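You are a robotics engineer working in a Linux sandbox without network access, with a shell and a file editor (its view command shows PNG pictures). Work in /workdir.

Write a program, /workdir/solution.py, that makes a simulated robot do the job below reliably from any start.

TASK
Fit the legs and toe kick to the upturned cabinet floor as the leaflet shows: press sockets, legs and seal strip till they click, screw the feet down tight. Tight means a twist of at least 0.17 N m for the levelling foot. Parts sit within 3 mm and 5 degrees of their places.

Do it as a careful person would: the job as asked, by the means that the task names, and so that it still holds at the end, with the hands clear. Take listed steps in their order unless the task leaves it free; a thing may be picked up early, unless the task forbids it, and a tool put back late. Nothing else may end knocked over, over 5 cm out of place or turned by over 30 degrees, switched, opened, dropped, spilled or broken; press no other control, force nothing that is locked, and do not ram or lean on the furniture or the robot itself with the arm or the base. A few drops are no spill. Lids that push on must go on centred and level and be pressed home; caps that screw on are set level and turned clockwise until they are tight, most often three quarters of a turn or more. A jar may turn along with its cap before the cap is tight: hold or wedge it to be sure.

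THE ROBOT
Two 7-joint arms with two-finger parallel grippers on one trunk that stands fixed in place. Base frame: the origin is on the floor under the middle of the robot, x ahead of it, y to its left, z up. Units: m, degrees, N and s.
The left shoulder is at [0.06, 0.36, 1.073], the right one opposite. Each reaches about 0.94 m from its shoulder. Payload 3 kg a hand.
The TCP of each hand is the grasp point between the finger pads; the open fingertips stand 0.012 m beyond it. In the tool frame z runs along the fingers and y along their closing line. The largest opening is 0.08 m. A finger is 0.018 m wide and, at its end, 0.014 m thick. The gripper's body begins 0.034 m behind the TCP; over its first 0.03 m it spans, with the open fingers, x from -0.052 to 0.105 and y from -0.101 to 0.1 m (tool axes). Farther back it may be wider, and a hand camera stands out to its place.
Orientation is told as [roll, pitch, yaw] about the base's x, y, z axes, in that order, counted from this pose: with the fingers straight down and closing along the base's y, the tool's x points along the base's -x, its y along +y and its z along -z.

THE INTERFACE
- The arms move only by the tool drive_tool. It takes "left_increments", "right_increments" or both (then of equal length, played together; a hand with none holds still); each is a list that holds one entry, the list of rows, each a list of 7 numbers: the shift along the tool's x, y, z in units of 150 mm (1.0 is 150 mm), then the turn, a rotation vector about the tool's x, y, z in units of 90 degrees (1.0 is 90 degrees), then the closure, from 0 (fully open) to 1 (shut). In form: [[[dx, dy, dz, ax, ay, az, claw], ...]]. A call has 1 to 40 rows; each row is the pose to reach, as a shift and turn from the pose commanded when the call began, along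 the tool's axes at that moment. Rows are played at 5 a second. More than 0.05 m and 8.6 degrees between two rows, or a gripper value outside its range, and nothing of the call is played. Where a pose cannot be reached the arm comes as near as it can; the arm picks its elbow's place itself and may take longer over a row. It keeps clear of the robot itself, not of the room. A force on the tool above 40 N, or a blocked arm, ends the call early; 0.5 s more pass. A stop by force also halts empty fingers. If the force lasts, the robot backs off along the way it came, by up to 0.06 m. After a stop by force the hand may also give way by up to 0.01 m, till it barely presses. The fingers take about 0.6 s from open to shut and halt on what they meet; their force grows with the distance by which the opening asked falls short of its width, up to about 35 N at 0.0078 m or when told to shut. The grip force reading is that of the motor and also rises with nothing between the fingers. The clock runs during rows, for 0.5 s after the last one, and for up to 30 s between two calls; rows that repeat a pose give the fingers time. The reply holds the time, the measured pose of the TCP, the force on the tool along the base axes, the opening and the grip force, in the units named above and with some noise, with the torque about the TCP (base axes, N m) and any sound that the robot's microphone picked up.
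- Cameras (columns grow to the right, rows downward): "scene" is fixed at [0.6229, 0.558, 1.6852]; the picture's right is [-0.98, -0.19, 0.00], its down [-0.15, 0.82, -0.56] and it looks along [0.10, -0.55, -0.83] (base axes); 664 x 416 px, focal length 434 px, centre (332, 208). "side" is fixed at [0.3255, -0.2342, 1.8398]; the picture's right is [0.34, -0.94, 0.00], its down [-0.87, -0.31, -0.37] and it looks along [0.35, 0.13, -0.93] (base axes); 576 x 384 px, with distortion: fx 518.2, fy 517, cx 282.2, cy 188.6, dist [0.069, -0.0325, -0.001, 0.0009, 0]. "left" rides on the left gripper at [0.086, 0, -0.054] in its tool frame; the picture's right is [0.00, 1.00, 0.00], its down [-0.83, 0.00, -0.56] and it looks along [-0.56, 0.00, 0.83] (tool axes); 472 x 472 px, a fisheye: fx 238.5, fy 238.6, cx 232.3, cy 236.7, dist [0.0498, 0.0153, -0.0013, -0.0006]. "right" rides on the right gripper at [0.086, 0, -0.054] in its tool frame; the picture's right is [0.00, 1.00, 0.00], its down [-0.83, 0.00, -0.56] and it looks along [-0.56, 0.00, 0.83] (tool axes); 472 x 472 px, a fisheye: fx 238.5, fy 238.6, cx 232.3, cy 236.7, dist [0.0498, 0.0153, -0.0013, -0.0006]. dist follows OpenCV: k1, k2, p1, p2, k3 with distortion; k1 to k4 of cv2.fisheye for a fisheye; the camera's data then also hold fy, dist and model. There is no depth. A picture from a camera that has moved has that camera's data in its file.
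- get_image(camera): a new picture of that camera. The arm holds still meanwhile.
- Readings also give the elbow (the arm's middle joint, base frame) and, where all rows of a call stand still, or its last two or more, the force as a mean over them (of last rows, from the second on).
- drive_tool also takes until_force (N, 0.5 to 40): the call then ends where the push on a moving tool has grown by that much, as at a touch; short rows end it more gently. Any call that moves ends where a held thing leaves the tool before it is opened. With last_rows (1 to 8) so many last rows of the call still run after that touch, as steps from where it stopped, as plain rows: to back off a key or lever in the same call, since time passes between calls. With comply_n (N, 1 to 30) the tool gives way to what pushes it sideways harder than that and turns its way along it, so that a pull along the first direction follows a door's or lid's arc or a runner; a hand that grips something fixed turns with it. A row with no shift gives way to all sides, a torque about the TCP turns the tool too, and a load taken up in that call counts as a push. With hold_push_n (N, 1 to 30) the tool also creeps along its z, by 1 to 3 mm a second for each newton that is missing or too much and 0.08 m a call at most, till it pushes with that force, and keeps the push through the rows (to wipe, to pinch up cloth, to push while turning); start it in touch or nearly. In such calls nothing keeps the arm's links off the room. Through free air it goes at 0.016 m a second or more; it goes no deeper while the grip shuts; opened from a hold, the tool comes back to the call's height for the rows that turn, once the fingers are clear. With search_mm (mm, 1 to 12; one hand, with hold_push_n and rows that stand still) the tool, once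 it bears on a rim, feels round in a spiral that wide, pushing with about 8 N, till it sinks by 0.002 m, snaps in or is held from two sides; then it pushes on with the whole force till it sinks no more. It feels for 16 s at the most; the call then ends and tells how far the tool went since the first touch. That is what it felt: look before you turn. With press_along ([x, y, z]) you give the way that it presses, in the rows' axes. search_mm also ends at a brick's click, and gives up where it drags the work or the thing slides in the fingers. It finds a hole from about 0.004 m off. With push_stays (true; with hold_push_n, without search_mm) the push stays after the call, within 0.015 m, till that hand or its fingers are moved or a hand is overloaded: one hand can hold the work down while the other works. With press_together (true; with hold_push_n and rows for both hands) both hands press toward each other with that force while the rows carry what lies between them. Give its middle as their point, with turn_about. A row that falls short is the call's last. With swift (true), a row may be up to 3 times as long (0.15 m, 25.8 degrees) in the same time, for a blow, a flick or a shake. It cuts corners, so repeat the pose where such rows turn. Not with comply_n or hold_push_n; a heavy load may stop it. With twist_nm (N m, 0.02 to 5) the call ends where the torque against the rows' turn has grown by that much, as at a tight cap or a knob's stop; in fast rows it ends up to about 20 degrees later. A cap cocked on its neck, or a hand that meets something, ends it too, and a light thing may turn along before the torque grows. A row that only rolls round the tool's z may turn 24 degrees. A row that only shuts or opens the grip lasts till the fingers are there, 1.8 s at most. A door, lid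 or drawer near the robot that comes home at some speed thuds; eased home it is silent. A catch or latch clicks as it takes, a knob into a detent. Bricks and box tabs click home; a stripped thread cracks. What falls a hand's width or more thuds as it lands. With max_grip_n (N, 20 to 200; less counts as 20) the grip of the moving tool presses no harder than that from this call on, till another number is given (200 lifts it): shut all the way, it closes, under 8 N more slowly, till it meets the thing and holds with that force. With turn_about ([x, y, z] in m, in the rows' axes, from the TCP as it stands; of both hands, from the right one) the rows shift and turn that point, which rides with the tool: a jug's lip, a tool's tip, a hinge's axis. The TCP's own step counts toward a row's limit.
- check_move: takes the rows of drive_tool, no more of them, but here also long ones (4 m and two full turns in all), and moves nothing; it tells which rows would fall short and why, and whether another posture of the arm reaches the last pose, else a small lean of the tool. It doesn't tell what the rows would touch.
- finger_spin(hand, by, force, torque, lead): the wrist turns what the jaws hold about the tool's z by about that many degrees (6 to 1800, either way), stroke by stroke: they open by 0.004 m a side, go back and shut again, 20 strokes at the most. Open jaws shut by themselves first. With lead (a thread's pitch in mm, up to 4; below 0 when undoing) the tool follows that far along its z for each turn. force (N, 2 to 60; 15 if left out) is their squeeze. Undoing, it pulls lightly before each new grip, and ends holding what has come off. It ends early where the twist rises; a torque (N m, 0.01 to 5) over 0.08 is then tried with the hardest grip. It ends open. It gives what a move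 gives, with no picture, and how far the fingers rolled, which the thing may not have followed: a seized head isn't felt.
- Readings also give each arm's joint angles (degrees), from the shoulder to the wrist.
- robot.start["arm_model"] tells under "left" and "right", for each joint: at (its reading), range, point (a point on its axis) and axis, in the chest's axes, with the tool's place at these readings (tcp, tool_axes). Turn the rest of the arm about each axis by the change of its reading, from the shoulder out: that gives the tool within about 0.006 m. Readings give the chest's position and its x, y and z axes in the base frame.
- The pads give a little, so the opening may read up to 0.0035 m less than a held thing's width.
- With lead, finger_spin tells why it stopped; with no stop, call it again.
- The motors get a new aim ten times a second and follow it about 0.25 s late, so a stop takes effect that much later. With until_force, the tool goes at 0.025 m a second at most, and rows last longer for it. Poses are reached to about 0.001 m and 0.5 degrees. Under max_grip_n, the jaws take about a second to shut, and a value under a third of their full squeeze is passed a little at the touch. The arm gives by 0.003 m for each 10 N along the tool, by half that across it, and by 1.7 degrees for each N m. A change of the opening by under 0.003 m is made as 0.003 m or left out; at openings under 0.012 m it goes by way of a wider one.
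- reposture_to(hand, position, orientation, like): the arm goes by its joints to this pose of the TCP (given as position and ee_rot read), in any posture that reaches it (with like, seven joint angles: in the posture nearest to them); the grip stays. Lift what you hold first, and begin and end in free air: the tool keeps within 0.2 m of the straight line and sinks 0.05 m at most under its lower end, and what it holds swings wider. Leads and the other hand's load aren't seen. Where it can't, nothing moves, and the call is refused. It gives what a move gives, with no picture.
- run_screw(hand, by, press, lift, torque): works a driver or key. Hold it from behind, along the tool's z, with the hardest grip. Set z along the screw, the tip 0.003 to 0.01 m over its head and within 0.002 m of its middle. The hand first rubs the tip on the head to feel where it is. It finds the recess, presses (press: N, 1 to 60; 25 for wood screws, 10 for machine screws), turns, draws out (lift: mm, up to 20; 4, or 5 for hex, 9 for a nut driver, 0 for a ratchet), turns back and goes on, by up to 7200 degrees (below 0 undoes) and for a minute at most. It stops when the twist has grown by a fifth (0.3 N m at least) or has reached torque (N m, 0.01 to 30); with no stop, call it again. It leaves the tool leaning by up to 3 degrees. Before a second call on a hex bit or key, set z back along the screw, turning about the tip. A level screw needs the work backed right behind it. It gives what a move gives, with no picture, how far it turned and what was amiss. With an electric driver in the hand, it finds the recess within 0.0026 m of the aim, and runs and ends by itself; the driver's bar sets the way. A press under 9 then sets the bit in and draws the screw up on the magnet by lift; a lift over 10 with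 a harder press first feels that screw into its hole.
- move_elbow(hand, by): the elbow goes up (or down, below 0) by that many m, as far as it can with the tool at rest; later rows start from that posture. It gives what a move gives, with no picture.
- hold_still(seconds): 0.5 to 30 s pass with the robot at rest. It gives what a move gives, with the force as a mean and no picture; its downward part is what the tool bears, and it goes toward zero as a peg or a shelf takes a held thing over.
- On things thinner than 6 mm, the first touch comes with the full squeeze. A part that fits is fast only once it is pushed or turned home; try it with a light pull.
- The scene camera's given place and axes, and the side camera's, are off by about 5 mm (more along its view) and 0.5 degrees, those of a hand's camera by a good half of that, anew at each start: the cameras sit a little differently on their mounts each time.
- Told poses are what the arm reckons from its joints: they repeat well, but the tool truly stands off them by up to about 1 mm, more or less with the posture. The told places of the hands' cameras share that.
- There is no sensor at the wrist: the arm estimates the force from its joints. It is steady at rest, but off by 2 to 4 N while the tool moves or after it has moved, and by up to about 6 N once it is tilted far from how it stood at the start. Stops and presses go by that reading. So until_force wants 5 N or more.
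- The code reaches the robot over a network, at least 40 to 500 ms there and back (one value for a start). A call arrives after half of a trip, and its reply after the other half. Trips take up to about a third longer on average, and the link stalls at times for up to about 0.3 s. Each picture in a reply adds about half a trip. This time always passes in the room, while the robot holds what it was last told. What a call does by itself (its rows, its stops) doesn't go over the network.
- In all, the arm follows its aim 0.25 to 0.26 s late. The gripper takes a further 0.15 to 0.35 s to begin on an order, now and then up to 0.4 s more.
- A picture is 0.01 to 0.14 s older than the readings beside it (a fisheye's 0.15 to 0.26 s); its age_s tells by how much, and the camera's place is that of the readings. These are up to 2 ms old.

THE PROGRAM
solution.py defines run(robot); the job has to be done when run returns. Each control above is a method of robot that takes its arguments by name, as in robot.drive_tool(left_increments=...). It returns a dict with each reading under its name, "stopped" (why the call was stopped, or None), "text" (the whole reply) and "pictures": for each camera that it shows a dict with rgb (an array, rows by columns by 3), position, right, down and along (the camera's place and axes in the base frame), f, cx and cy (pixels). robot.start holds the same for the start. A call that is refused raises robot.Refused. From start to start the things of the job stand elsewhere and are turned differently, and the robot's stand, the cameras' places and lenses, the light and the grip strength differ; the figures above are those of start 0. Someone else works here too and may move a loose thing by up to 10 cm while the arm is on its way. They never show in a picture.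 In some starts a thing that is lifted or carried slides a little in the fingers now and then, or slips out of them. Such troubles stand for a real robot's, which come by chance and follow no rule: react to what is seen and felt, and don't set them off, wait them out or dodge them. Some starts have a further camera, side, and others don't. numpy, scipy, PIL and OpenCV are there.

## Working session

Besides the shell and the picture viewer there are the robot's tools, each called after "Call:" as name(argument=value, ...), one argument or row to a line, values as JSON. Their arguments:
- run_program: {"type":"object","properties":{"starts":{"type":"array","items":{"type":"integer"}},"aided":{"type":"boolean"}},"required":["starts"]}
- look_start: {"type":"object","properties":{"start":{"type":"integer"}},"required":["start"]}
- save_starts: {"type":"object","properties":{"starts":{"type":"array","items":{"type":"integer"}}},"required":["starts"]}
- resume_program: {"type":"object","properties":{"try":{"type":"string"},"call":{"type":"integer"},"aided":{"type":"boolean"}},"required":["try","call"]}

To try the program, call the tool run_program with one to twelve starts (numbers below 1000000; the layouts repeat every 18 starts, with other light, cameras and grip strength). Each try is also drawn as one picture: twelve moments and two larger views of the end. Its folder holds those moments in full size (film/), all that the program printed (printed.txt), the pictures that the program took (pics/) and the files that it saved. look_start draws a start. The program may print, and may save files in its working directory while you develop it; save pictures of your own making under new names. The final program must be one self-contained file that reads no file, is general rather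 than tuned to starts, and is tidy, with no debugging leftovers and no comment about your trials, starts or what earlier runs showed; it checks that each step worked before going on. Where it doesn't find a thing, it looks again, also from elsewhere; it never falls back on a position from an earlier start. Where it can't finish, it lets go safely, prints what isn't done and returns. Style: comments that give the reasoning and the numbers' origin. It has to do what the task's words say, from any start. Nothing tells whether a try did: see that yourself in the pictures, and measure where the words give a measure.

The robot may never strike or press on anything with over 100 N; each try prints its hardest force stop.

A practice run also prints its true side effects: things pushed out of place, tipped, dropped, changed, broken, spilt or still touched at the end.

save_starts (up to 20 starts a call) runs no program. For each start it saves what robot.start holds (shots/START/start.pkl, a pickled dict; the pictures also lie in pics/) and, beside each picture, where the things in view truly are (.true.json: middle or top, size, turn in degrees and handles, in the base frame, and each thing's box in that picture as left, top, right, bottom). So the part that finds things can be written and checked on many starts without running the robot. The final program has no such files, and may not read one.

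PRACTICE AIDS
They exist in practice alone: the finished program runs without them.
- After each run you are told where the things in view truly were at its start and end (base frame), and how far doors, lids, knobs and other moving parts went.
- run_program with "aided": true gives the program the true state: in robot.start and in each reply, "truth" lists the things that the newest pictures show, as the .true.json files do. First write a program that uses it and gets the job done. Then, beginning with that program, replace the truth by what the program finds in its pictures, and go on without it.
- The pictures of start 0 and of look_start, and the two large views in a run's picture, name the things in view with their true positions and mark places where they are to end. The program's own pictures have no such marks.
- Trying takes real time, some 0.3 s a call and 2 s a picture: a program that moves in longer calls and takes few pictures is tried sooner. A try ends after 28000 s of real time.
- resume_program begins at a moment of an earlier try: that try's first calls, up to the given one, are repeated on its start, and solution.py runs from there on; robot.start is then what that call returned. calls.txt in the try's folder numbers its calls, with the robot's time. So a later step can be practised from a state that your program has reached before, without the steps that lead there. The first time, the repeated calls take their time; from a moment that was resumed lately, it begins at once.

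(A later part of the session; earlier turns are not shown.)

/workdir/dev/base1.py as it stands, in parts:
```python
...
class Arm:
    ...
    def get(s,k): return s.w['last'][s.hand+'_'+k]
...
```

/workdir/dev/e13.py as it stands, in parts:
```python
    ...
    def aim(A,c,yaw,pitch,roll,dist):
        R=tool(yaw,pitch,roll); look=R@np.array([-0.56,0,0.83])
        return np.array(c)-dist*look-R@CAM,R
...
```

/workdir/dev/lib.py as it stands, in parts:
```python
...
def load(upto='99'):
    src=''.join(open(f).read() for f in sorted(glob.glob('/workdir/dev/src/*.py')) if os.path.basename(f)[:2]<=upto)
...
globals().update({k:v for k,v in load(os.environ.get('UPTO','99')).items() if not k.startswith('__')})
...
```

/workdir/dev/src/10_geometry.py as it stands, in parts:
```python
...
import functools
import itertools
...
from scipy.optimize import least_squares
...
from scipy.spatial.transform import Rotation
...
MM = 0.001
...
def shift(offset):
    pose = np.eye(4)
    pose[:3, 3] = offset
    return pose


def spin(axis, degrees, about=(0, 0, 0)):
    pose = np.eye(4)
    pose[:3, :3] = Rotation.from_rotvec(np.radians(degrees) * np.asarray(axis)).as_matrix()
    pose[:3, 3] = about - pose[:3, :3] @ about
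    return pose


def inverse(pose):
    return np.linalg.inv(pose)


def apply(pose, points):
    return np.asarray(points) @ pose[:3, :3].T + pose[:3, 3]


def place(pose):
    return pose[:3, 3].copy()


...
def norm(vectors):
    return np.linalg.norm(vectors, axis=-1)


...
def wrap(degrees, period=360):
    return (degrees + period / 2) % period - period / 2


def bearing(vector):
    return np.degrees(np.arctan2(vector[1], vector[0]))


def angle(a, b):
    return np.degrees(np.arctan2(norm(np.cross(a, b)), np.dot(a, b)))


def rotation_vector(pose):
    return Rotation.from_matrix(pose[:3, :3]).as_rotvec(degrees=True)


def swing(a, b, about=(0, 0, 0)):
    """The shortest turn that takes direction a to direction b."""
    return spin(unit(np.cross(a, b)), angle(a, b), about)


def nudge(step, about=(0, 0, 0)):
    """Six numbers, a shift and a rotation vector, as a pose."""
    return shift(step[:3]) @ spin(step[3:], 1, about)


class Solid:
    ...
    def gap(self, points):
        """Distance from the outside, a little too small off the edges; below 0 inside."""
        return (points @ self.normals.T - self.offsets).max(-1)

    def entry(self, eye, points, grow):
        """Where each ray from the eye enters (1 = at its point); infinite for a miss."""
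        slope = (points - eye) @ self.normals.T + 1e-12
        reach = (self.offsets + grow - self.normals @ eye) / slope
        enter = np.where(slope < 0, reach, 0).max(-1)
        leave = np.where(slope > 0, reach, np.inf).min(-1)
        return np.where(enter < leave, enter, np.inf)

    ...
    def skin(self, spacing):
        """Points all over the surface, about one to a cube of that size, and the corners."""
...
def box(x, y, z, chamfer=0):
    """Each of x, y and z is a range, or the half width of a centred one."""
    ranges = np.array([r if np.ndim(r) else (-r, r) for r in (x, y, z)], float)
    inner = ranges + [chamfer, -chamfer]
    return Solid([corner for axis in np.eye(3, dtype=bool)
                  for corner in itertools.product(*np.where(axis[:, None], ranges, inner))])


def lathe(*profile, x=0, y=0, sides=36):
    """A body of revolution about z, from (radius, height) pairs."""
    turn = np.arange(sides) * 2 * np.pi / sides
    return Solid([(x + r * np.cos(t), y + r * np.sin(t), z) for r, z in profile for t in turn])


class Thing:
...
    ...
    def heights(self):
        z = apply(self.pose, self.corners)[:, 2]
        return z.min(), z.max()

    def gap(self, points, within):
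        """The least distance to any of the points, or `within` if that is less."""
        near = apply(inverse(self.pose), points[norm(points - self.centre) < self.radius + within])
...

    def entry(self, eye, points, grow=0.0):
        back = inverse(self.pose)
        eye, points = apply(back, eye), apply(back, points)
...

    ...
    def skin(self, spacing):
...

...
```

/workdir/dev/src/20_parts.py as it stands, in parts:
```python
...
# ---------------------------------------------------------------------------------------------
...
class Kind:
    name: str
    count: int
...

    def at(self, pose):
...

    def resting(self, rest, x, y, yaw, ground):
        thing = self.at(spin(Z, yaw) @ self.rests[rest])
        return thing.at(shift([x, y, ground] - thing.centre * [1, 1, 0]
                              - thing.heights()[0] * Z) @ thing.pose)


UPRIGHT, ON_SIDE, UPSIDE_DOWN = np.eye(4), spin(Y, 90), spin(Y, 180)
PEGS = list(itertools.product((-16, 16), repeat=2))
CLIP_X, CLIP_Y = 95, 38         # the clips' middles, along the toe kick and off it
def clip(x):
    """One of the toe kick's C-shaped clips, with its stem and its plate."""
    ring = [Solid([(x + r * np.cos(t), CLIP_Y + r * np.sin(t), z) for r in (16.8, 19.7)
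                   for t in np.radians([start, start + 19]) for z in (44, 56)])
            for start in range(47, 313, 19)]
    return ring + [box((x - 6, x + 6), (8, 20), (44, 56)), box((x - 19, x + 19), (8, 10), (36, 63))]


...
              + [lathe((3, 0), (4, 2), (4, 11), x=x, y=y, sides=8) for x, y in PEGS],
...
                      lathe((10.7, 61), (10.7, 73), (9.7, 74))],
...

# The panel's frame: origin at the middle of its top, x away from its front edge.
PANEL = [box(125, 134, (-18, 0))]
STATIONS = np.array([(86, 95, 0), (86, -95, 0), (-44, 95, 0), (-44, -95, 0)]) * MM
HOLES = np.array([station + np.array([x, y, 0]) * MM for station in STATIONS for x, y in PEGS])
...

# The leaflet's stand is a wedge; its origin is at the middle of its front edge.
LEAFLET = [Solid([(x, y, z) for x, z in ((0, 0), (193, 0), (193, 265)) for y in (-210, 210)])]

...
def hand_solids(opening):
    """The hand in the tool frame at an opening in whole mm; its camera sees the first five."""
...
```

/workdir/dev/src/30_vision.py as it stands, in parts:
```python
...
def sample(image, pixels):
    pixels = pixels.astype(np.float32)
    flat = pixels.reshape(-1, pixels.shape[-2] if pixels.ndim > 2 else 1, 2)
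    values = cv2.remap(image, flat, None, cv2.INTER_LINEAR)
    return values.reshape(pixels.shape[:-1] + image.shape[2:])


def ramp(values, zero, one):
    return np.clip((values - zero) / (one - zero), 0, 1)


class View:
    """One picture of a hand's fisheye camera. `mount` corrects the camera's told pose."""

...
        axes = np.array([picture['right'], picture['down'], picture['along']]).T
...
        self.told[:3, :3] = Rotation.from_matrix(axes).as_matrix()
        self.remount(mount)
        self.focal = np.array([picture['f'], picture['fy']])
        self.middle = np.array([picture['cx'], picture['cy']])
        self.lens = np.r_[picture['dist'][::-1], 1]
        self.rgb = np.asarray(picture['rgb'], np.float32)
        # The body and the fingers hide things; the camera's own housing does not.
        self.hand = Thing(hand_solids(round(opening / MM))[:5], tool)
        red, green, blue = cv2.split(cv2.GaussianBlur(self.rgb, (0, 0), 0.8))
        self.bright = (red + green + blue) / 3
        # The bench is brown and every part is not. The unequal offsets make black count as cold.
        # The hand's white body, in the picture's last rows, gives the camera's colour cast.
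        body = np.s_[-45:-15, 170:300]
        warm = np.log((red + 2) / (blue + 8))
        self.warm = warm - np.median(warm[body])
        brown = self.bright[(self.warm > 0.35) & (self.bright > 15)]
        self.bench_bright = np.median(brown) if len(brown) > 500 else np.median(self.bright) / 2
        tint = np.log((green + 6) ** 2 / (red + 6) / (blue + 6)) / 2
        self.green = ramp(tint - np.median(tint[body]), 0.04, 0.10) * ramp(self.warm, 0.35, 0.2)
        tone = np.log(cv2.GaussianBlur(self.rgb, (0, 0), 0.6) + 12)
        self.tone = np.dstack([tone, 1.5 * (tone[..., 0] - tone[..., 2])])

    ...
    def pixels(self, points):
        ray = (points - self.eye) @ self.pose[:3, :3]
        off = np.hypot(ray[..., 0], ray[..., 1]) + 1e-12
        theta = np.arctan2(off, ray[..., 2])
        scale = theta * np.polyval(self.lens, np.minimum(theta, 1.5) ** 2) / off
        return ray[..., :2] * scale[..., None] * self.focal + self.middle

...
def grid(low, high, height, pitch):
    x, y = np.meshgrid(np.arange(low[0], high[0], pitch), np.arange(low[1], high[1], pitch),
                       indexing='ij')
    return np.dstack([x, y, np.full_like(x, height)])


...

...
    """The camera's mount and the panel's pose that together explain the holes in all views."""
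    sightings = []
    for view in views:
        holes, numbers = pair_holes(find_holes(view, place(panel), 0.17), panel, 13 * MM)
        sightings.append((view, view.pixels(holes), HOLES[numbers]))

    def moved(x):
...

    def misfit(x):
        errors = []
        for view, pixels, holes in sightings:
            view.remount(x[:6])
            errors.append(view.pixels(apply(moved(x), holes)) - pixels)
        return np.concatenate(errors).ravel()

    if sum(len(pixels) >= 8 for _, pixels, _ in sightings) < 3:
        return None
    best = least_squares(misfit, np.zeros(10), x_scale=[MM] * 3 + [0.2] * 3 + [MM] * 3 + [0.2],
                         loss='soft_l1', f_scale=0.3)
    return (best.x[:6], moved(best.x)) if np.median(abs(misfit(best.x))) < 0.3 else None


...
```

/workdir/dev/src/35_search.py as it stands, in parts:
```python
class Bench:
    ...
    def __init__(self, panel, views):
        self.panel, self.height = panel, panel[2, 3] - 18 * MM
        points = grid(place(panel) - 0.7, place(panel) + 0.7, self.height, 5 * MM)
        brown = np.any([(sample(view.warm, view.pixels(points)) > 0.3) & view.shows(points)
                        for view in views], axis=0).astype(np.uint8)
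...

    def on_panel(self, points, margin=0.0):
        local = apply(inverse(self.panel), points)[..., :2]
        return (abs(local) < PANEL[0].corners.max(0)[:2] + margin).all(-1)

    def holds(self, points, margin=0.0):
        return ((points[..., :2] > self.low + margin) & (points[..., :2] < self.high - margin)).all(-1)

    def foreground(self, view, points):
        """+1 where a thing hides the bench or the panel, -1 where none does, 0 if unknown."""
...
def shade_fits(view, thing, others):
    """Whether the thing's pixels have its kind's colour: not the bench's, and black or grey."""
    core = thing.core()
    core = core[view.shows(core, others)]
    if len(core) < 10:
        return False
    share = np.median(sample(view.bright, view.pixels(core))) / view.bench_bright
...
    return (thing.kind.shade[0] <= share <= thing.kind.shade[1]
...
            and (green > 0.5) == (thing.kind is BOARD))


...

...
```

```bash
cd /workdir/dev; python3 - <<'EOF'
s=open('src/35_search.py').read()
a=s.index("        # Opening drops the floor"); b=s.index("    def on_panel")
s=s[:a]+'''        brown = cv2.morphologyEx(brown, cv2.MORPH_OPEN, np.ones((5, 5)))    # drops the floor's print
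        rows, columns = (np.flatnonzero(count > 0.25 * count.max())
                         for count in (brown.sum(1), brown.sum(0)))
        self.low, self.high = points[rows[0], columns[0], :2], points[rows[-1], columns[-1], :2]

'''+s[b:]
s=s.replace('''            and np.percentile(sample(view.warm, view.pixels(core)), 70) < 0.25
''','''            and np.percentile(warm, 70) < 0.25 and (thing.kind is not LEG or np.median(warm) < -0.06)
''').replace('''    green = sample(view.green, view.pixels(core)).mean()
''','''    green, warm = sample(view.green, view.pixels(core)).mean(), sample(view.warm, view.pixels(core))
''')
s+='''

def find_clutter(views, bench, known):
    """Points filling whatever else stands on the bench: no view sees bare bench through them."""
    levels, below = [], True
    for height in (8, 16, 30, 45, 60):
        points = grid(bench.low, bench.high, bench.height + height * MM, 6 * MM)
        votes = np.array([bench.foreground(view, points) for view in views])
        for view, vote in zip(views, votes):
            for thing in known:
                hidden = vote > 0
                vote[hidden] = np.where(thing.entry(view.eye, points[hidden], 8 * MM) < 9, -1, 1)
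        filled = below & (votes >= 0).all(0) & ((votes > 0).sum(0) >= 2)
        below = cv2.morphologyEx(filled.astype(np.uint8), cv2.MORPH_OPEN, np.ones((2, 2))) > 0
        levels.append(points[below])
    return np.concatenate(levels)
'''
open('src/35_search.py','w').write(s)

s=open('src/30_vision.py').read()
s=s.replace('''    def __init__(self, picture, mount, tool, opening):
        axes = np.array([picture['right'], picture['down'], picture['along']]).T
        self.told = shift(picture['position'])
''','''    def __init__(self, picture, mount, tool, opening, drift=0.0):
        axes = np.array([picture['right'], picture['down'], picture['along']]).T
        self.told = shift(np.asarray(picture['position']) - drift)
''')
s=s.replace('''def calibrate(views, panel):''','''def calibrate(views, panel, height=None):''').replace('''        return shift(x[6:9]) @ panel @ spin(Z, x[9])
''','''        rise = x[8] if height is None else height - panel[2, 3]
        return shift([x[6], x[7], rise]) @ panel @ spin(Z, x[9])
''')
open('src/30_vision.py','w').write(s)

s=open('src/20_parts.py').read()
a=s.index('class Kind:'); b=s.index('UPRIGHT, ON_SIDE')
s=s[:a]+'''@dataclasses.dataclass(eq=False)
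class Kind:
    name: str
    count: int
    solids: list        # the main one comes first
    period: int         # it fits the same after this turn about z; 0: after any turn
    rests: list         # ways to lie on a flat top, as turns; the usual one comes first
    shade: tuple        # least and most brightness, as a share of the bench's
    width: float        # where it is gripped, mm
    handle: float       # height of the pads' middle on it, mm
    seat: float         # height of its origin over the panel once fitted, mm
    entry: float        # how far above that it first meets what takes it, mm

    def at(self, pose):
        return Thing(self.solids, pose, self)

    def resting(self, rest, x, y, yaw, ground):
        thing = self.at(spin(Z, yaw) @ self.rests[rest])
        return thing.at(shift([x, y, ground] - thing.centre * [1, 1, 0]
                              - thing.heights()[0] * Z) @ thing.pose)


'''+s[b:]
a=s.index('SOCKET = Kind'); b=s.index("# The panel's frame")
s=s[:a]+'''SOCKET = Kind('socket', 4, [box(25.2, 25.2, (10.5, 18), 1.4), lathe((20.3, 15), (20.3, 40))]
              + [lathe((3, 0), (4, 2), (4, 11), x=x, y=y, sides=8) for x, y in PEGS],
              period=90, rests=[UPRIGHT], shade=(0, 0.7), width=40.5, handle=30, seat=-10, entry=10)
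LEG = Kind('leg', 4, [lathe((14.1, 0), (16.2, 2.1), (16.2, 59.4), (13.4, 62.2)),
                      lathe((10.7, 61), (10.7, 73), (9.7, 74))],
           period=0, rests=[ON_SIDE], shade=(0.5, 3), width=32, handle=49, seat=8, entry=22)
FOOT = Kind('foot', 4, [lathe((25.4, 19), (25.4, 32)), lathe((14.5, 0), (14.5, 20))],
            period=0, rests=[UPRIGHT], shade=(0, 0.9), width=50, handle=26, seat=70, entry=12)
BOARD = Kind('toe kick', 1, [box(134, 8, (0, 80))] + clip(CLIP_X) + clip(-CLIP_X),
             period=360, rests=[UPRIGHT], shade=(0.3, 5), width=16, handle=63, seat=0, entry=38)
STRIP = Kind('seal strip', 1, [box(134, 10.3, (0, 13)), box(134, 1.5, (12, 21))],
             period=180, rests=[UPRIGHT], shade=(0.4, 4), width=20.5, handle=9, seat=69.5, entry=10.5)
KINDS = [SOCKET, LEG, BOARD, FOOT, STRIP]       # in the leaflet's order

'''+s[b:]
s=s.replace('''
# The leaflet's stand''','''HOLE = [lathe((4.7, -0.1), (4.7, 0), sides=24)]
CORNER_BLOCKS = [box(sorted((85 * x, 140 * x)), sorted((95 * y, 149 * y)), (-18, -3))
                 for x in (1, -1) for y in (1, -1)]

# The leaflet's stand''')
open('src/20_parts.py','w').write(s)
s=open('src/10_geometry.py').read()
s=s.replace('import functools','import dataclasses\nimport functools')
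open('src/10_geometry.py','w').write(s)
s=open('lib.py').read()
s=s.replace("g={}; open","g={'__name__':'__main__'}; open")
open('lib.py','w').write(s)
EOF
cat > src/40_arm.py <<'EOF'


# ---------------------------------------------------------------------------------------------
# Moving an arm.
# ---------------------------------------------------------------------------------------------
class Trouble(Exception):
    """A step went wrong in a way that a new look and another attempt may mend."""


DOWN = np.diag([-1.0, 1.0, -1.0, 1.0])      # the tool with its fingers straight down
CAMERA = np.array([0.086, 0, -0.054])       # the hand's camera, in the tool frame
FINGERTIP = 12 * MM                         # beyond the TCP
PAD = 3.75 * MM                             # a pad's middle, beyond the TCP
OPEN = 0.08


def tool(yaw, pitch=0, roll=0):
    return spin(Z, yaw) @ spin(Y, pitch) @ spin(X, roll) @ DOWN


def lean_and_yaw(pose):
    """The tool's orientation as a turn about the vertical and then a lean (rotation vector)."""
    lean = swing(-Z, pose[:3, 2])
    return rotation_vector(lean), bearing(lean[:3, :3].T @ -pose[:3, 0])


def apart(a, b):
    """How far two poses are from each other, in metres and in degrees."""
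    return norm(place(a) - place(b)), norm(rotation_vector(inverse(a) @ b))


class Arm:
    def __init__(self, robot, readings, name):
        self.robot, self.readings, self.name = robot, readings, name
        self.side = 1 if name == 'left' else -1
        self.shoulder = np.array(readings['chest position']) + [0.06, 0.36 * self.side, 0]
        self.mount = np.zeros(6)        # where its camera truly sits, from the told pose
        self.drift = np.zeros(3)        # where this arm reads a point, from where the right one does
        self.held = None                # the part in the fingers, posed in the tool frame
        self.heard = ''
        self.aim, self.closure = self.pose, 1 - min(self.opening / OPEN, 1)

    def reading(self, name):
        return self.readings[f'{self.name}_{name}']

    @property
    def pose(self):
        return shift(self.reading('position') - self.drift) @ tool(*self.reading('ee_rot')[::-1])

    @property
    def opening(self):
        return self.reading('opening')

    @property
    def load(self):
        """The held part where it is in the room."""
        return self.held.at(self.pose @ self.held.pose)

    def mid_yaw(self, point):
        """The yaw at which the last joint is in the middle of its range of 164 degrees each way."""
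        return bearing(point - self.shoulder) - 45 * self.side

    def stretch(self, pose):
        """Shoulder to wrist; the wrist is 0.207 m behind the TCP and 0.088 m aside."""
        wrist = place(pose) - 0.207 * pose[:3, 2] - self.shoulder
        along = wrist @ pose[:3, 2]
        return np.hypot(norm(wrist - along * pose[:3, 2]) - 0.088, along)

    def strain(self, pose):
        """0 for an easy pose, more toward the arm's limits (0.719 m straight), infinite beyond."""
        stretch = self.stretch(pose)
        if stretch > 0.708:
            return np.inf
        twist = abs(wrap(lean_and_yaw(pose)[1] - self.mid_yaw(place(pose))))
        if twist > 152:
            return np.inf
        return 15 * ramp(stretch, 0.68, 0.708) + 10 * ramp(twist, 110, 152) + twist / 60

    def path(self, waypoints, pace=0.04, start=None):
        """Poses a row apart. The yaw always goes the way round that the last joint allows."""
        poses = []
        for a, b in itertools.pairwise([self.aim if start is None else start, *waypoints]):
            ends = []
            for pose in (a, b):
                lean, yaw = lean_and_yaw(pose)
                mid = self.mid_yaw(place(pose))
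                ends.append(np.r_[place(pose), lean, mid + wrap(yaw - mid)])
            change = ends[1] - ends[0]
            turn = np.hypot(norm(change[3:6]), change[6])
            count = int(max(norm(change[:3]) / pace, turn / 6.8)) + 1
            for row in np.linspace(*ends, count + 1)[1:]:
                poses.append(nudge(row[:6]) @ tool(row[6]))
        return poses

    def drive(self, poses, **options):
        """Plays the poses, in as many calls as it takes. Returns why it was stopped, or None."""
        while poses:
            steps = [inverse(self.aim) @ pose for pose in poses[:40]]
            turns = [rotation_vector(step) for step in steps]
            count = next((i for i, turn in enumerate(turns) if norm(turn) > 165), len(steps))
            rows = [[*(place(step) / 0.15).tolist(), *(turn / 90).tolist(), float(self.closure)]
                    for step, turn in zip(steps[:count], turns)]
            reply = self.robot.drive_tool(**{self.name + '_increments': [rows]}, **options)
            self.readings.update(reply)
            self.heard += ' ' + str(reply.get('heard', ''))
            # Rows count from the commanded pose. The arm lands some 0.4 mm off it at random, so
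            # it is tracked, and taken from the readings where the robot has changed it.
            goal, poses = poses[count - 1], poses[count:]
            error = inverse(goal) @ self.pose
            if reply['stopped'] or 'hold_push_n' in options or norm(place(error)) > 2 * MM:
                self.aim = self.pose
            else:
                self.aim = goal @ nudge(0.3 * np.r_[place(error), rotation_vector(error)])
            if self.held and self.opening < self.held.pinched - 8 * MM:
                name, self.held = self.held.kind.name, None
                raise Trouble(f'the {name} slipped out of the {self.name} hand')
            if reply['stopped']:
                return reply['stopped']
        return None

    def move(self, *waypoints, pace=0.04):
        """Through free air; the last pose is repeated so that the arm stands still for a picture."""
        poses = self.path(waypoints, pace)
        stopped = self.drive(poses + poses[-1:])
        distance, turn = apart(self.pose, waypoints[-1])
        if stopped or distance > 5 * MM or turn > 4:
            raise Trouble(f'the {self.name} arm did not get there ({stopped or "out of reach"})')

    def feel(self, *waypoints, pace=0.002, force=6):
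        """Moves till there or till it touches something; returns how far short it stopped."""
        self.drive(self.path(waypoints, pace), until_force=force)
        return apart(self.pose, waypoints[-1])[0]

    def press(self, poses, force, **options):
        """Plays the poses while pushing straight down."""
        down = (self.aim[:3, :3].T @ -Z).tolist()
        return self.drive(poses, hold_push_n=force, press_along=down, **options)

    def jaws(self, opening, **options):
        self.closure = 1 - opening / OPEN
        if opening > 0:
            self.held = None
        self.drive([self.aim] * (1 if opening > 0 else 2), **options)

    def look(self):
        picture = self.robot.get_image(camera=self.name)['pictures'][self.name]
        return View(picture, self.mount, self.pose, self.opening, self.drift)
EOF
cat > src/50_world.py <<'EOF'


# ---------------------------------------------------------------------------------------------
# What stands where, and which hand poses that leaves free.
# ---------------------------------------------------------------------------------------------
HOVER = 0.06        # a hand looks at a part from this far back along its fingers
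LEAST_ROOM = 3 * MM


@dataclasses.dataclass(eq=False)
class Grasp:
    arm: Arm
    thing: Thing
    pose: np.ndarray    # of the tool
    width: float
    cost: float

    @property
    def opening(self):
        """7 mm of play for each finger."""
        return min(self.width + 14 * MM, OPEN)

    @property
    def held(self):
        return self.thing.at(inverse(self.pose) @ self.thing.pose)


def backed(pose, distance):
    return pose @ shift(-distance * Z)


def raised(pose, height):
    return shift(height * Z) @ pose


def is_upright(thing):
    return thing.pose[2, 2] > 0.95


def grasps(arm, thing):
    """The ways within the arm's reach to take a resting part, cheapest first."""
    kind, axis = thing.kind, thing.pose[:3, 2]
    handle, width = apply(thing.pose, kind.handle * MM * Z), kind.width * MM
    heading = bearing(thing.pose[:, 0])
    # Each option: the pads' middle, the tool's yaws and rolls, the width, and a cost.
    if kind in (BOARD, STRIP):
        options = [(handle, (heading, heading + 180), (0,), width, 0)]
    elif abs(axis[2]) > 0.95:
        options = [(handle, heading + np.arange(0, 360, 15), (0,), width, 0)]
    else:
        across = bearing(axis) + np.array([0, 180])
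        options = [(handle, across, (0,), width, 0)]
        if kind is LEG:     # near its plain end, which leaves room for the other hand; or endwise
            options = [(apply(thing.pose, 16 * MM * Z), across, (0, -10, 10), width, 0),
                       (thing.centre, across, (0, -10, 10), width, 10),
                       (thing.centre, across + 90, (0,), 74 * MM, 45)]
    # The fingertips must stay off the ground, and off a socket's plate.
    floor = thing.heights()[0] + (20 * MM if kind is SOCKET and is_upright(thing) else 2 * MM)
    found = []
    for point, yaws, rolls, width, cost in options:
        for yaw, roll, pitch in itertools.product(yaws, rolls, range(-50, 51, 5)):
            pose = shift(point) @ tool(yaw, pitch, roll) @ shift(-PAD * Z)
            grasp = Grasp(arm, thing, pose, width, cost + abs(pitch) + 2 * abs(roll))
            tips = [(x, y * (grasp.opening / 2 + 14 * MM), FINGERTIP)
                    for x in (-9 * MM, 9 * MM) for y in (-1, 1)]
            lift = max(floor - apply(pose, tips)[:, 2].min(), 0)
            grasp.pose = raised(pose, lift)
            grasp.cost += arm.strain(grasp.pose) + lift / MM
            if lift < 6 * MM and grasp.cost < np.inf:
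                found.append(grasp)
    return sorted(found, key=lambda grasp: grasp.cost)


class World:
    def __init__(self, bench, leaflet):
        self.bench, self.leaflet = bench, leaflet
        self.clutter = np.empty((0, 3))
        self.loose = []
        self.fitted = {}        # (kind, station): the part, posed in the panel's frame

    @property
    def panel(self):
        return self.bench.panel

    def assembly(self, keys=None):
        return [part.at(self.panel @ part.pose) for key, part in self.fitted.items()
                if keys is None or key in keys]

    def fixtures(self):
        return [Thing(PANEL, self.panel), self.leaflet] + self.assembly()

    def missing(self):
        """The kinds of which not all parts are accounted for."""
        known = [thing.kind for thing in self.loose + list(self.fitted.values())]
        return [kind for kind in KINDS if known.count(kind) < kind.count]

    def seat(self, kind, station):
        """Where the part belongs, in the panel's frame. Toe kick and strip have no station."""
        if station is not None:
            return shift(STATIONS[station] + kind.seat * MM * Z)
        in_front = STATIONS[2:].mean(0) - CLIP_Y * MM * X
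        return shift(in_front + kind.seat * MM * Z) @ spin(Z, -90)

    def cloud(self, without=None):
        """Points on everything that a hand could meet. The panel's lie 3 mm low, so that a part
        or a fingertip may come down on it."""
        parts = [thing for thing in self.loose + self.assembly() if thing is not without]
        return np.concatenate([self.clutter, self.leaflet.skin(8 * MM),
                               Thing(PANEL + CORNER_BLOCKS, raised(self.panel, -3 * MM)).skin(8 * MM)]
                              + [thing.skin(5 * MM) for thing in parts])

    def room(self, poses, opening, cloud, held=None, enough=0.015):
        """The least distance of the hand, and of what it holds, from anything, up to `enough`."""
        solids = hand_solids(round(opening / MM))
        hand, body = Thing(solids, np.eye(4)), Thing(solids[4:], np.eye(4))
        for pose in poses:
            corners = apply(pose, body.corners)
            # One wall stands at the bench's back edge, another 0.1 m beyond its right edge.
            enough = min(enough, corners[:, 2].min() - self.bench.height - 5 * MM,
                         self.bench.high[0] - corners[:, 0].max(),
                         corners[:, 1].min() - self.bench.low[1] + 0.1)
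            enough = hand.at(pose).gap(cloud, enough)
            if held:
                enough = held.at(pose @ held.pose).gap(cloud, enough)
            if enough < LEAST_ROOM:
                break
        return enough

    def crowding(self, pose, opening, cloud):
        """A cost for coming to the pose along the fingers and leaving upward; infinite if blocked."""
        way = [backed(pose, d) for d in (0, 0.015, 0.035, HOVER)] + [raised(pose, h) for h in (0.025, 0.05)]
        room = self.room(way, opening, cloud, enough=0.012)
        return np.inf if room < LEAST_ROOM else 3 * (0.012 - room) / MM

    def free_grasps(self, arm, thing):
        """Those grasps that meet nothing on the way, with their full cost, roughly cheapest first."""
        cloud, own = self.cloud(without=thing), thing.skin(3 * MM)
        for grasp in grasps(arm, thing):
            if Thing(hand_solids(round(grasp.opening / MM)), grasp.pose).gap(own, 0.01) > 0.5 * MM:
                grasp.cost += self.crowding(grasp.pose, grasp.opening, cloud)
                if grasp.cost < np.inf:
                    yield grasp

    def seatings(self, arm, held, station, cloud):
        """For each turn of the part that fits, clockwise in order: its cost and the tool's pose."""
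        kind, seat = held.kind, self.panel @ self.seat(held.kind, station)
        for turn in range(0, -360, -(kind.period or 15)):
            pose = seat @ spin(Z, turn) @ inverse(held.pose)
            tilt = angle(pose[:3, 2], -Z)
            cost = arm.strain(pose) + arm.strain(raised(pose, 0.05)) + tilt if tilt < 32 else np.inf
            if cost < np.inf:
                cost += self.crowding(pose, kind.width * MM + 14 * MM, cloud)
            yield cost, pose

    def best_seating(self, arm, held, station, cloud):
        """The cost and pose to fit the held part with, and for a foot the degrees of a stroke."""
        options = list(self.seatings(arm, held, station, cloud))
        if held.kind is not FOOT:
            return *min(options, key=lambda option: option[0]), 0
        best = np.inf, None, 0
        for first, (cost, pose) in enumerate(options):
            ahead = [cost < np.inf for cost, _ in options[first:] + options[:first]] + [False]
            span = 15 * (ahead.index(False) - 1)
            if span >= 45 and 3000 / span + cost / 10 < best[0]:
                best = 3000 / span + cost / 10, pose, span
        return best

    def spots(self, kind, near, without=None):
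        """Flat, roomy places to lay a part on, the nearest to a point first."""
        radius = 0.045
        points = grid(self.bench.low, self.bench.high, self.bench.height, 0.02).reshape(-1, 3)
        points = points[self.bench.holds(points, radius + 0.02)]
        on_panel = self.bench.on_panel(points, -radius)
        on_panel &= norm(points[:, None, :2] - apply(self.panel, STATIONS)[:, :2]).min(1) > 0.065
        points[on_panel, 2] = self.panel[2, 3]
        points = points[(on_panel & (kind is SOCKET)) | ~self.bench.on_panel(points, radius + 0.02)]
        cloud = self.cloud(without)
        standing = cloud[~self.bench.on_panel(cloud, 0.02) | (cloud[:, 2] > self.panel[2, 3])]
        room = cKDTree(standing[:, :2]).query(points[:, :2])[0]
        cost = norm((points - near)[:, :2]) + 3 * np.maximum(0.08 - room, 0)
        return [points[i] for i in np.argsort(cost) if room[i] > radius + 0.01]

    def layings(self, arm, held, opening, spots, cloud, rest=0):
        """Tool poses that set the held part down in that way of resting, by spot, easiest first."""
        for spot in spots:
            options = []
            for yaw in range(0, 360, 15):
                pose = held.kind.resting(rest, spot[0], spot[1], yaw, spot[2]).pose
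                if held.kind is LEG and abs(pose[2, 2]) < 0.5:      # roll it till the jaws are level
                    jaws = held.pose[1, :3]
                    if abs(jaws[2]) < 0.5:
                        pose = pose @ spin(Z, 180 - bearing(-held.pose[2, :3] * [-1, -1, 1]))
                pose = pose @ inverse(held.pose)
                if pose[2, 2] < -0.5:
                    options.append((arm.strain(pose), pose))
            for cost, pose in sorted(options, key=lambda option: option[0]):
                if (cost < np.inf and self.crowding(pose, opening, cloud) < np.inf
                        and held.at(pose @ held.pose).gap(cloud, 0.01) > 2 * MM):
                    yield pose
EOF
sed -i 's/from scipy.spatial import ConvexHull/from scipy.spatial import ConvexHull, cKDTree/' src/10_geometry.py; python3 t10.py 2>&1 | grep -E "FALSE|MISS|^[0-9]+ \["
```

```text
0 [ 0.51 -0.54] [1.03 0.61] (array([937.55, -23.55, 852.5 ]), np.float32(0.5635146)) 0.7086389064788818
5 [ 0.56 -0.59] [1.08 0.56] (array([979.84, -35.59, 853.13]), np.float32(0.7157406)) 0.6442065238952637
8 [ 0.52 -0.54] [1.03 0.61] (array([934.78, -26.33, 850.43]), np.float32(0.7904154)) 0.6486599445343018
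8 l 2.5s sock 0.96 2.0 -0 | leg 0.94 1.2 -1 | leg 0.94 0.4 -0 | leg 0.85 1.6 -0 | leg 0.82 1.0 -0 | sock 0.77 1.3 -1 | sock 0.74 2.4 -1 | sock 0.72 1.5 -1 | FALSE leg 0.55 [0.81 0.48 0.74]  
15 [ 0.51 -0.54] [1.04 0.61] (array([934.21, -35.01, 851.17]), np.float32(0.82544124)) 0.6243798732757568
16 [ 0.51 -0.54] [1.03 0.61] (array([940.12, -28.73, 852.08]), np.float32(0.5681473)) 0.6946027278900146
16 l 2.9s leg 1.00 2.5 -0 | leg 1.00 2.7 -0 | leg 0.98 2.5 1 | sock 0.96 2.5 1 | sock 0.93 1.9 0 | sock 0.88 1.5 1 | leg 0.85 1.0 -0 | sock 0.81 1.4 -2 | FALSE leg 0.63 [0.85 0.51 0.74]  
30 [ 0.51 -0.54] [1.03 0.61] (array([936.97, -43.62, 851.43]), np.float32(0.6234742)) 0.6926419734954834
```

```bash
cd /workdir/dev; ls; ls src; wc -l src/*; cat lib.py; cat src/10_geometry.py
```

```text
base0.py
base1.py
cal.py
cal005.pkl
cal017.pkl
cam0.py
corr0_l.npy
corr0_r.npy
e1.py
e10.py
e11.py
e12.py
e13.py
e2.py
e3.py
e4.py
e5.py
e6.py
e7.py
e8.py
e9.py
geo.py
lib.py
mont.py
src
t1.py
t10.py
t2.py
t3.py
t4.py
t5.py
t6.py
t7.py
t8.py
t9.py
10_geometry.py
20_parts.py
30_vision.py
35_search.py
40_arm.py
50_world.py
  204 src/10_geometry.py
   83 src/20_parts.py
  210 src/30_vision.py
  174 src/35_search.py
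  147 src/40_arm.py
  199 src/50_world.py
 1017 total
import glob,pickle,os,sys
def load(upto='99'):
    src=''.join(open(f).read() for f in sorted(glob.glob('/workdir/dev/src/*.py')) if os.path.basename(f)[:2]<=upto)
    g={'__name__':'__main__'}; open('/tmp/all.py','w').write(src); exec(compile(src,'/tmp/all.py','exec'),g); return g
globals().update({k:v for k,v in load(os.environ.get('UPTO','99')).items() if not k.startswith('__')})
np.set_printoptions(precision=2,suppress=True,linewidth=170)
def oldview(f,mount=np.zeros(6)):
    pic,p,R,o,t=pickle.load(open(f,'rb')); T=shift(p); T[:3,:3]=R
    return View(pic,mount,T,o)
NAMES={'leg socket':SOCKET,'cabinet leg':LEG,'levelling foot':FOOT,'toe kick board':BOARD,'floor seal strip':STRIP}
def from_truth(t):
    k=NAMES.get(t['name'])
    if k is None: return None
    x,y,z=t['centre']
    return k.resting(0,x,y,t['yaw'],0.72)
def draw(view,things,scale=2,others=(),crop=None,gamma=0.6,colour=(0,0,255)):
    im=cv2.resize((255*(view.rgb[...,::-1]/255.)**gamma).astype(np.uint8),None,fx=scale,fy=scale,interpolation=cv2.INTER_CUBIC)
    P=[]
    for t in things:
        p,o=t.outline(view.eye,max(norm(t.centre-view.eye)/240*2.5,0.0005)); p=p[view.shows(p,[x for x in (*things,*others) if x is not t])]
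        for u in view.pixels(p): cv2.circle(im,tuple(np.round(((u+0.5)*scale-0.5)*16).astype(int)),12,colour,-1,cv2.LINE_AA,4); P.append(u)
    if crop and P:
        c=((np.min(P,0)+np.max(P,0))/2*scale).astype(int)
        im=cv2.getRectSubPix(im,(crop,crop),tuple(c.astype(float)))
    return cv2.rotate(im,cv2.ROTATE_180)
def montage(ims,cols,out='/workdir/v/a.png'):
    ims=list(ims)
    while len(ims)%cols: ims.append(ims[0]*0)
    cv2.imwrite(out,np.vstack([np.hstack(ims[i:i+cols]) for i in range(0,len(ims),cols)]))
def label(im,text):
    im=np.ascontiguousarray(im); cv2.putText(im,text,(4,16),0,0.5,(0,255,255),1,cv2.LINE_AA); return im
import json
NOM=np.eye(4); NOM[:3,:3]=np.array([[0,1,0],[-0.8253,0,-0.5648],[-0.5648,0,0.8253]]).T; NOM[:3,3]=[0.086,0,-0.054]
def pngview(f,mount,opening):
    pic=json.load(open(f[:-4]+'.json')); pic['rgb']=cv2.imread(f)[...,::-1].copy()
    C=shift(pic['position']); C[:3,:3]=np.array([pic['right'],pic['down'],pic['along']]).T
    return View(pic,mount,C@inverse(NOM),opening)
import dataclasses
import functools
import itertools

import cv2
import numpy as np
from scipy.optimize import least_squares
from scipy.spatial import ConvexHull, cKDTree
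from scipy.spatial.transform import Rotation

# ---------------------------------------------------------------------------------------------
# Geometry. A pose is a 4 x 4 matrix; lengths are in metres and angles in degrees.
# ---------------------------------------------------------------------------------------------
MM = 0.001
X, Y, Z = np.eye(3)


def shift(offset):
    pose = np.eye(4)
    pose[:3, 3] = offset
    return pose


def spin(axis, degrees, about=(0, 0, 0)):
    pose = np.eye(4)
    pose[:3, :3] = Rotation.from_rotvec(np.radians(degrees) * np.asarray(axis)).as_matrix()
    pose[:3, 3] = about - pose[:3, :3] @ about
    return pose


def inverse(pose):
    return np.linalg.inv(pose)


def apply(pose, points):
    return np.asarray(points) @ pose[:3, :3].T + pose[:3, 3]


def place(pose):
    return pose[:3, 3].copy()


def put(pose, point):
    """The same orientation at another place."""
    return shift(point - place(pose)) @ pose


def norm(vectors):
    return np.linalg.norm(vectors, axis=-1)


def unit(vectors):
    return vectors / (norm(vectors)[..., None] + 1e-12)


def wrap(degrees, period=360):
    return (degrees + period / 2) % period - period / 2


def bearing(vector):
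    return np.degrees(np.arctan2(vector[1], vector[0]))


def angle(a, b):
    return np.degrees(np.arctan2(norm(np.cross(a, b)), np.dot(a, b)))


def rotation_vector(pose):
    return Rotation.from_matrix(pose[:3, :3]).as_rotvec(degrees=True)


def swing(a, b, about=(0, 0, 0)):
    """The shortest turn that takes direction a to direction b."""
    return spin(unit(np.cross(a, b)), angle(a, b), about)


def nudge(step, about=(0, 0, 0)):
    """Six numbers, a shift and a rotation vector, as a pose."""
    return shift(step[:3]) @ spin(step[3:], 1, about)


class Solid:
    """The convex hull of some points (mm). Every shape is made of a few of these."""

    def __init__(self, points):
        points = np.asarray(points, float) * MM
        hull = ConvexHull(points)
        self.corners, self.centre = points[hull.vertices], points[hull.vertices].mean(0)
        self.facets, self.facet_planes = points[hull.simplices], hull.equations
        planes = np.unique(hull.equations.round(7), axis=0)
        self.normals, self.offsets = planes[:, :3], -planes[:, 3]
        self.neighbours, self.radius = hull.neighbors, norm(self.corners - self.centre).max()

    def may_hide(self, eye, other):
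        """A quick test: do the balls round the two overlap, as seen from the eye?"""
        a, b = self.centre - eye, other.centre - eye
        far_a, far_b = (a @ a) ** 0.5, (b @ b) ** 0.5
        apart = a / far_a - b / far_b
        return (apart @ apart) ** 0.5 < 1.5 * (self.radius / far_a + other.radius / far_b)

    def gap(self, points):
        """Distance from the outside, a little too small off the edges; below 0 inside."""
        return (points @ self.normals.T - self.offsets).max(-1)

    def entry(self, eye, points, grow):
        """Where each ray from the eye enters (1 = at its point); infinite for a miss."""
        slope = (points - eye) @ self.normals.T + 1e-12
        reach = (self.offsets + grow - self.normals @ eye) / slope
        enter = np.where(slope < 0, reach, 0).max(-1)
        leave = np.where(slope > 0, reach, np.inf).min(-1)
        return np.where(enter < leave, enter, np.inf)

    def rim(self, eye, spacing):
        """Points on the edges between facets seen and unseen, and the way out at each."""
        seen = self.facet_planes @ np.r_[eye, 1] > 0
        facet, opposite = np.nonzero(seen[:, None] & ~seen[self.neighbours])
        start = self.facets[facet, (opposite + 1) % 3]
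        run = self.facets[facet, (opposite + 2) % 3] - start
        ends = np.cumsum(norm(run))
        marks = np.arange(spacing / 2, norm(run).sum(), spacing)
        edge = np.searchsorted(ends, marks)
        points = start[edge] + run[edge] * (1 - (ends[edge] - marks) / norm(run)[edge])[:, None]
        out = unit(np.cross(points - eye, run[edge]))
        return points, out * np.sign(((points - self.centre) * out).sum(1))[:, None]

    @functools.cache
    def skin(self, spacing):
        """Points all over the surface, about one to a cube of that size, and the corners."""
        points = []
        for facet in self.facets:
            count = int(2 * norm(facet - facet[[1, 2, 0]]).max() / spacing) + 1
            i, j = np.triu_indices(count + 1)
            points.append(np.c_[i, j - i, count - j] / count @ facet)
        points = np.concatenate(points)
        outer_first = points[np.argsort(-norm(points - self.centre))]
        _, first = np.unique((outer_first / spacing).round(), axis=0, return_index=True)
        return outer_first[first]


def box(x, y, z, chamfer=0):
    """Each of x, y and z is a range, or the half width of a centred one."""
    ranges = np.array([r if np.ndim(r) else (-r, r) for r in (x, y, z)], float)
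    inner = ranges + [chamfer, -chamfer]
    return Solid([corner for axis in np.eye(3, dtype=bool)
                  for corner in itertools.product(*np.where(axis[:, None], ranges, inner))])


def lathe(*profile, x=0, y=0, sides=36):
    """A body of revolution about z, from (radius, height) pairs."""
    turn = np.arange(sides) * 2 * np.pi / sides
    return Solid([(x + r * np.cos(t), y + r * np.sin(t), z) for r, z in profile for t in turn])


class Thing:
    """Solids at a pose. `kind` is the Kind of a part, or None for anything else."""

    def __init__(self, solids, pose, kind=None):
        self.solids, self.pose, self.kind = solids, pose, kind
        self.corners = np.concatenate([solid.corners for solid in solids])
        self.local_centre = (self.corners.min(0) + self.corners.max(0)) / 2
        self.radius = norm(self.corners - self.local_centre).max()

    @property
    def centre(self):
        return apply(self.pose, self.local_centre)

    def at(self, pose):
        return Thing(self.solids, pose, self.kind)

    def heights(self):
        z = apply(self.pose, self.corners)[:, 2]
        return z.min(), z.max()

    def gap(self, points, within):
        """The least distance to any of the points, or `within` if that is less."""
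        near = apply(inverse(self.pose), points[norm(points - self.centre) < self.radius + within])
        return min(solid.gap(near).min(initial=within) for solid in self.solids)

    def entry(self, eye, points, grow=0.0):
        back = inverse(self.pose)
        eye, points = apply(back, eye), apply(back, points)
        return np.min([solid.entry(eye, points, grow) for solid in self.solids], axis=0)

    def outline(self, eye, spacing):
        """Points on the silhouette as seen from the eye, and the way out at each."""
        eye = apply(inverse(self.pose), eye)
        rims = []
        for solid in self.solids:
            points, out = solid.rim(eye, spacing)
            free = np.ones(len(points), bool)
            for other in self.solids:
                if other is not solid and other.may_hide(eye, solid):
                    free &= np.isinf(other.entry(eye, points + 0.2 * MM * out, 0))
            rims.append((points[free], out[free]))
        points, out = (np.concatenate(column) for column in zip(*rims))
        return apply(self.pose, points), out @ self.pose[:3, :3].T

    def skin(self, spacing):
        return apply(self.pose, np.concatenate([solid.skin(spacing) for solid in self.solids]))

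    def core(self):
        """Points well inside the main solid."""
        main = self.solids[0]
        return apply(self.pose, 0.7 * main.skin(6 * MM) + 0.3 * main.centre)
```

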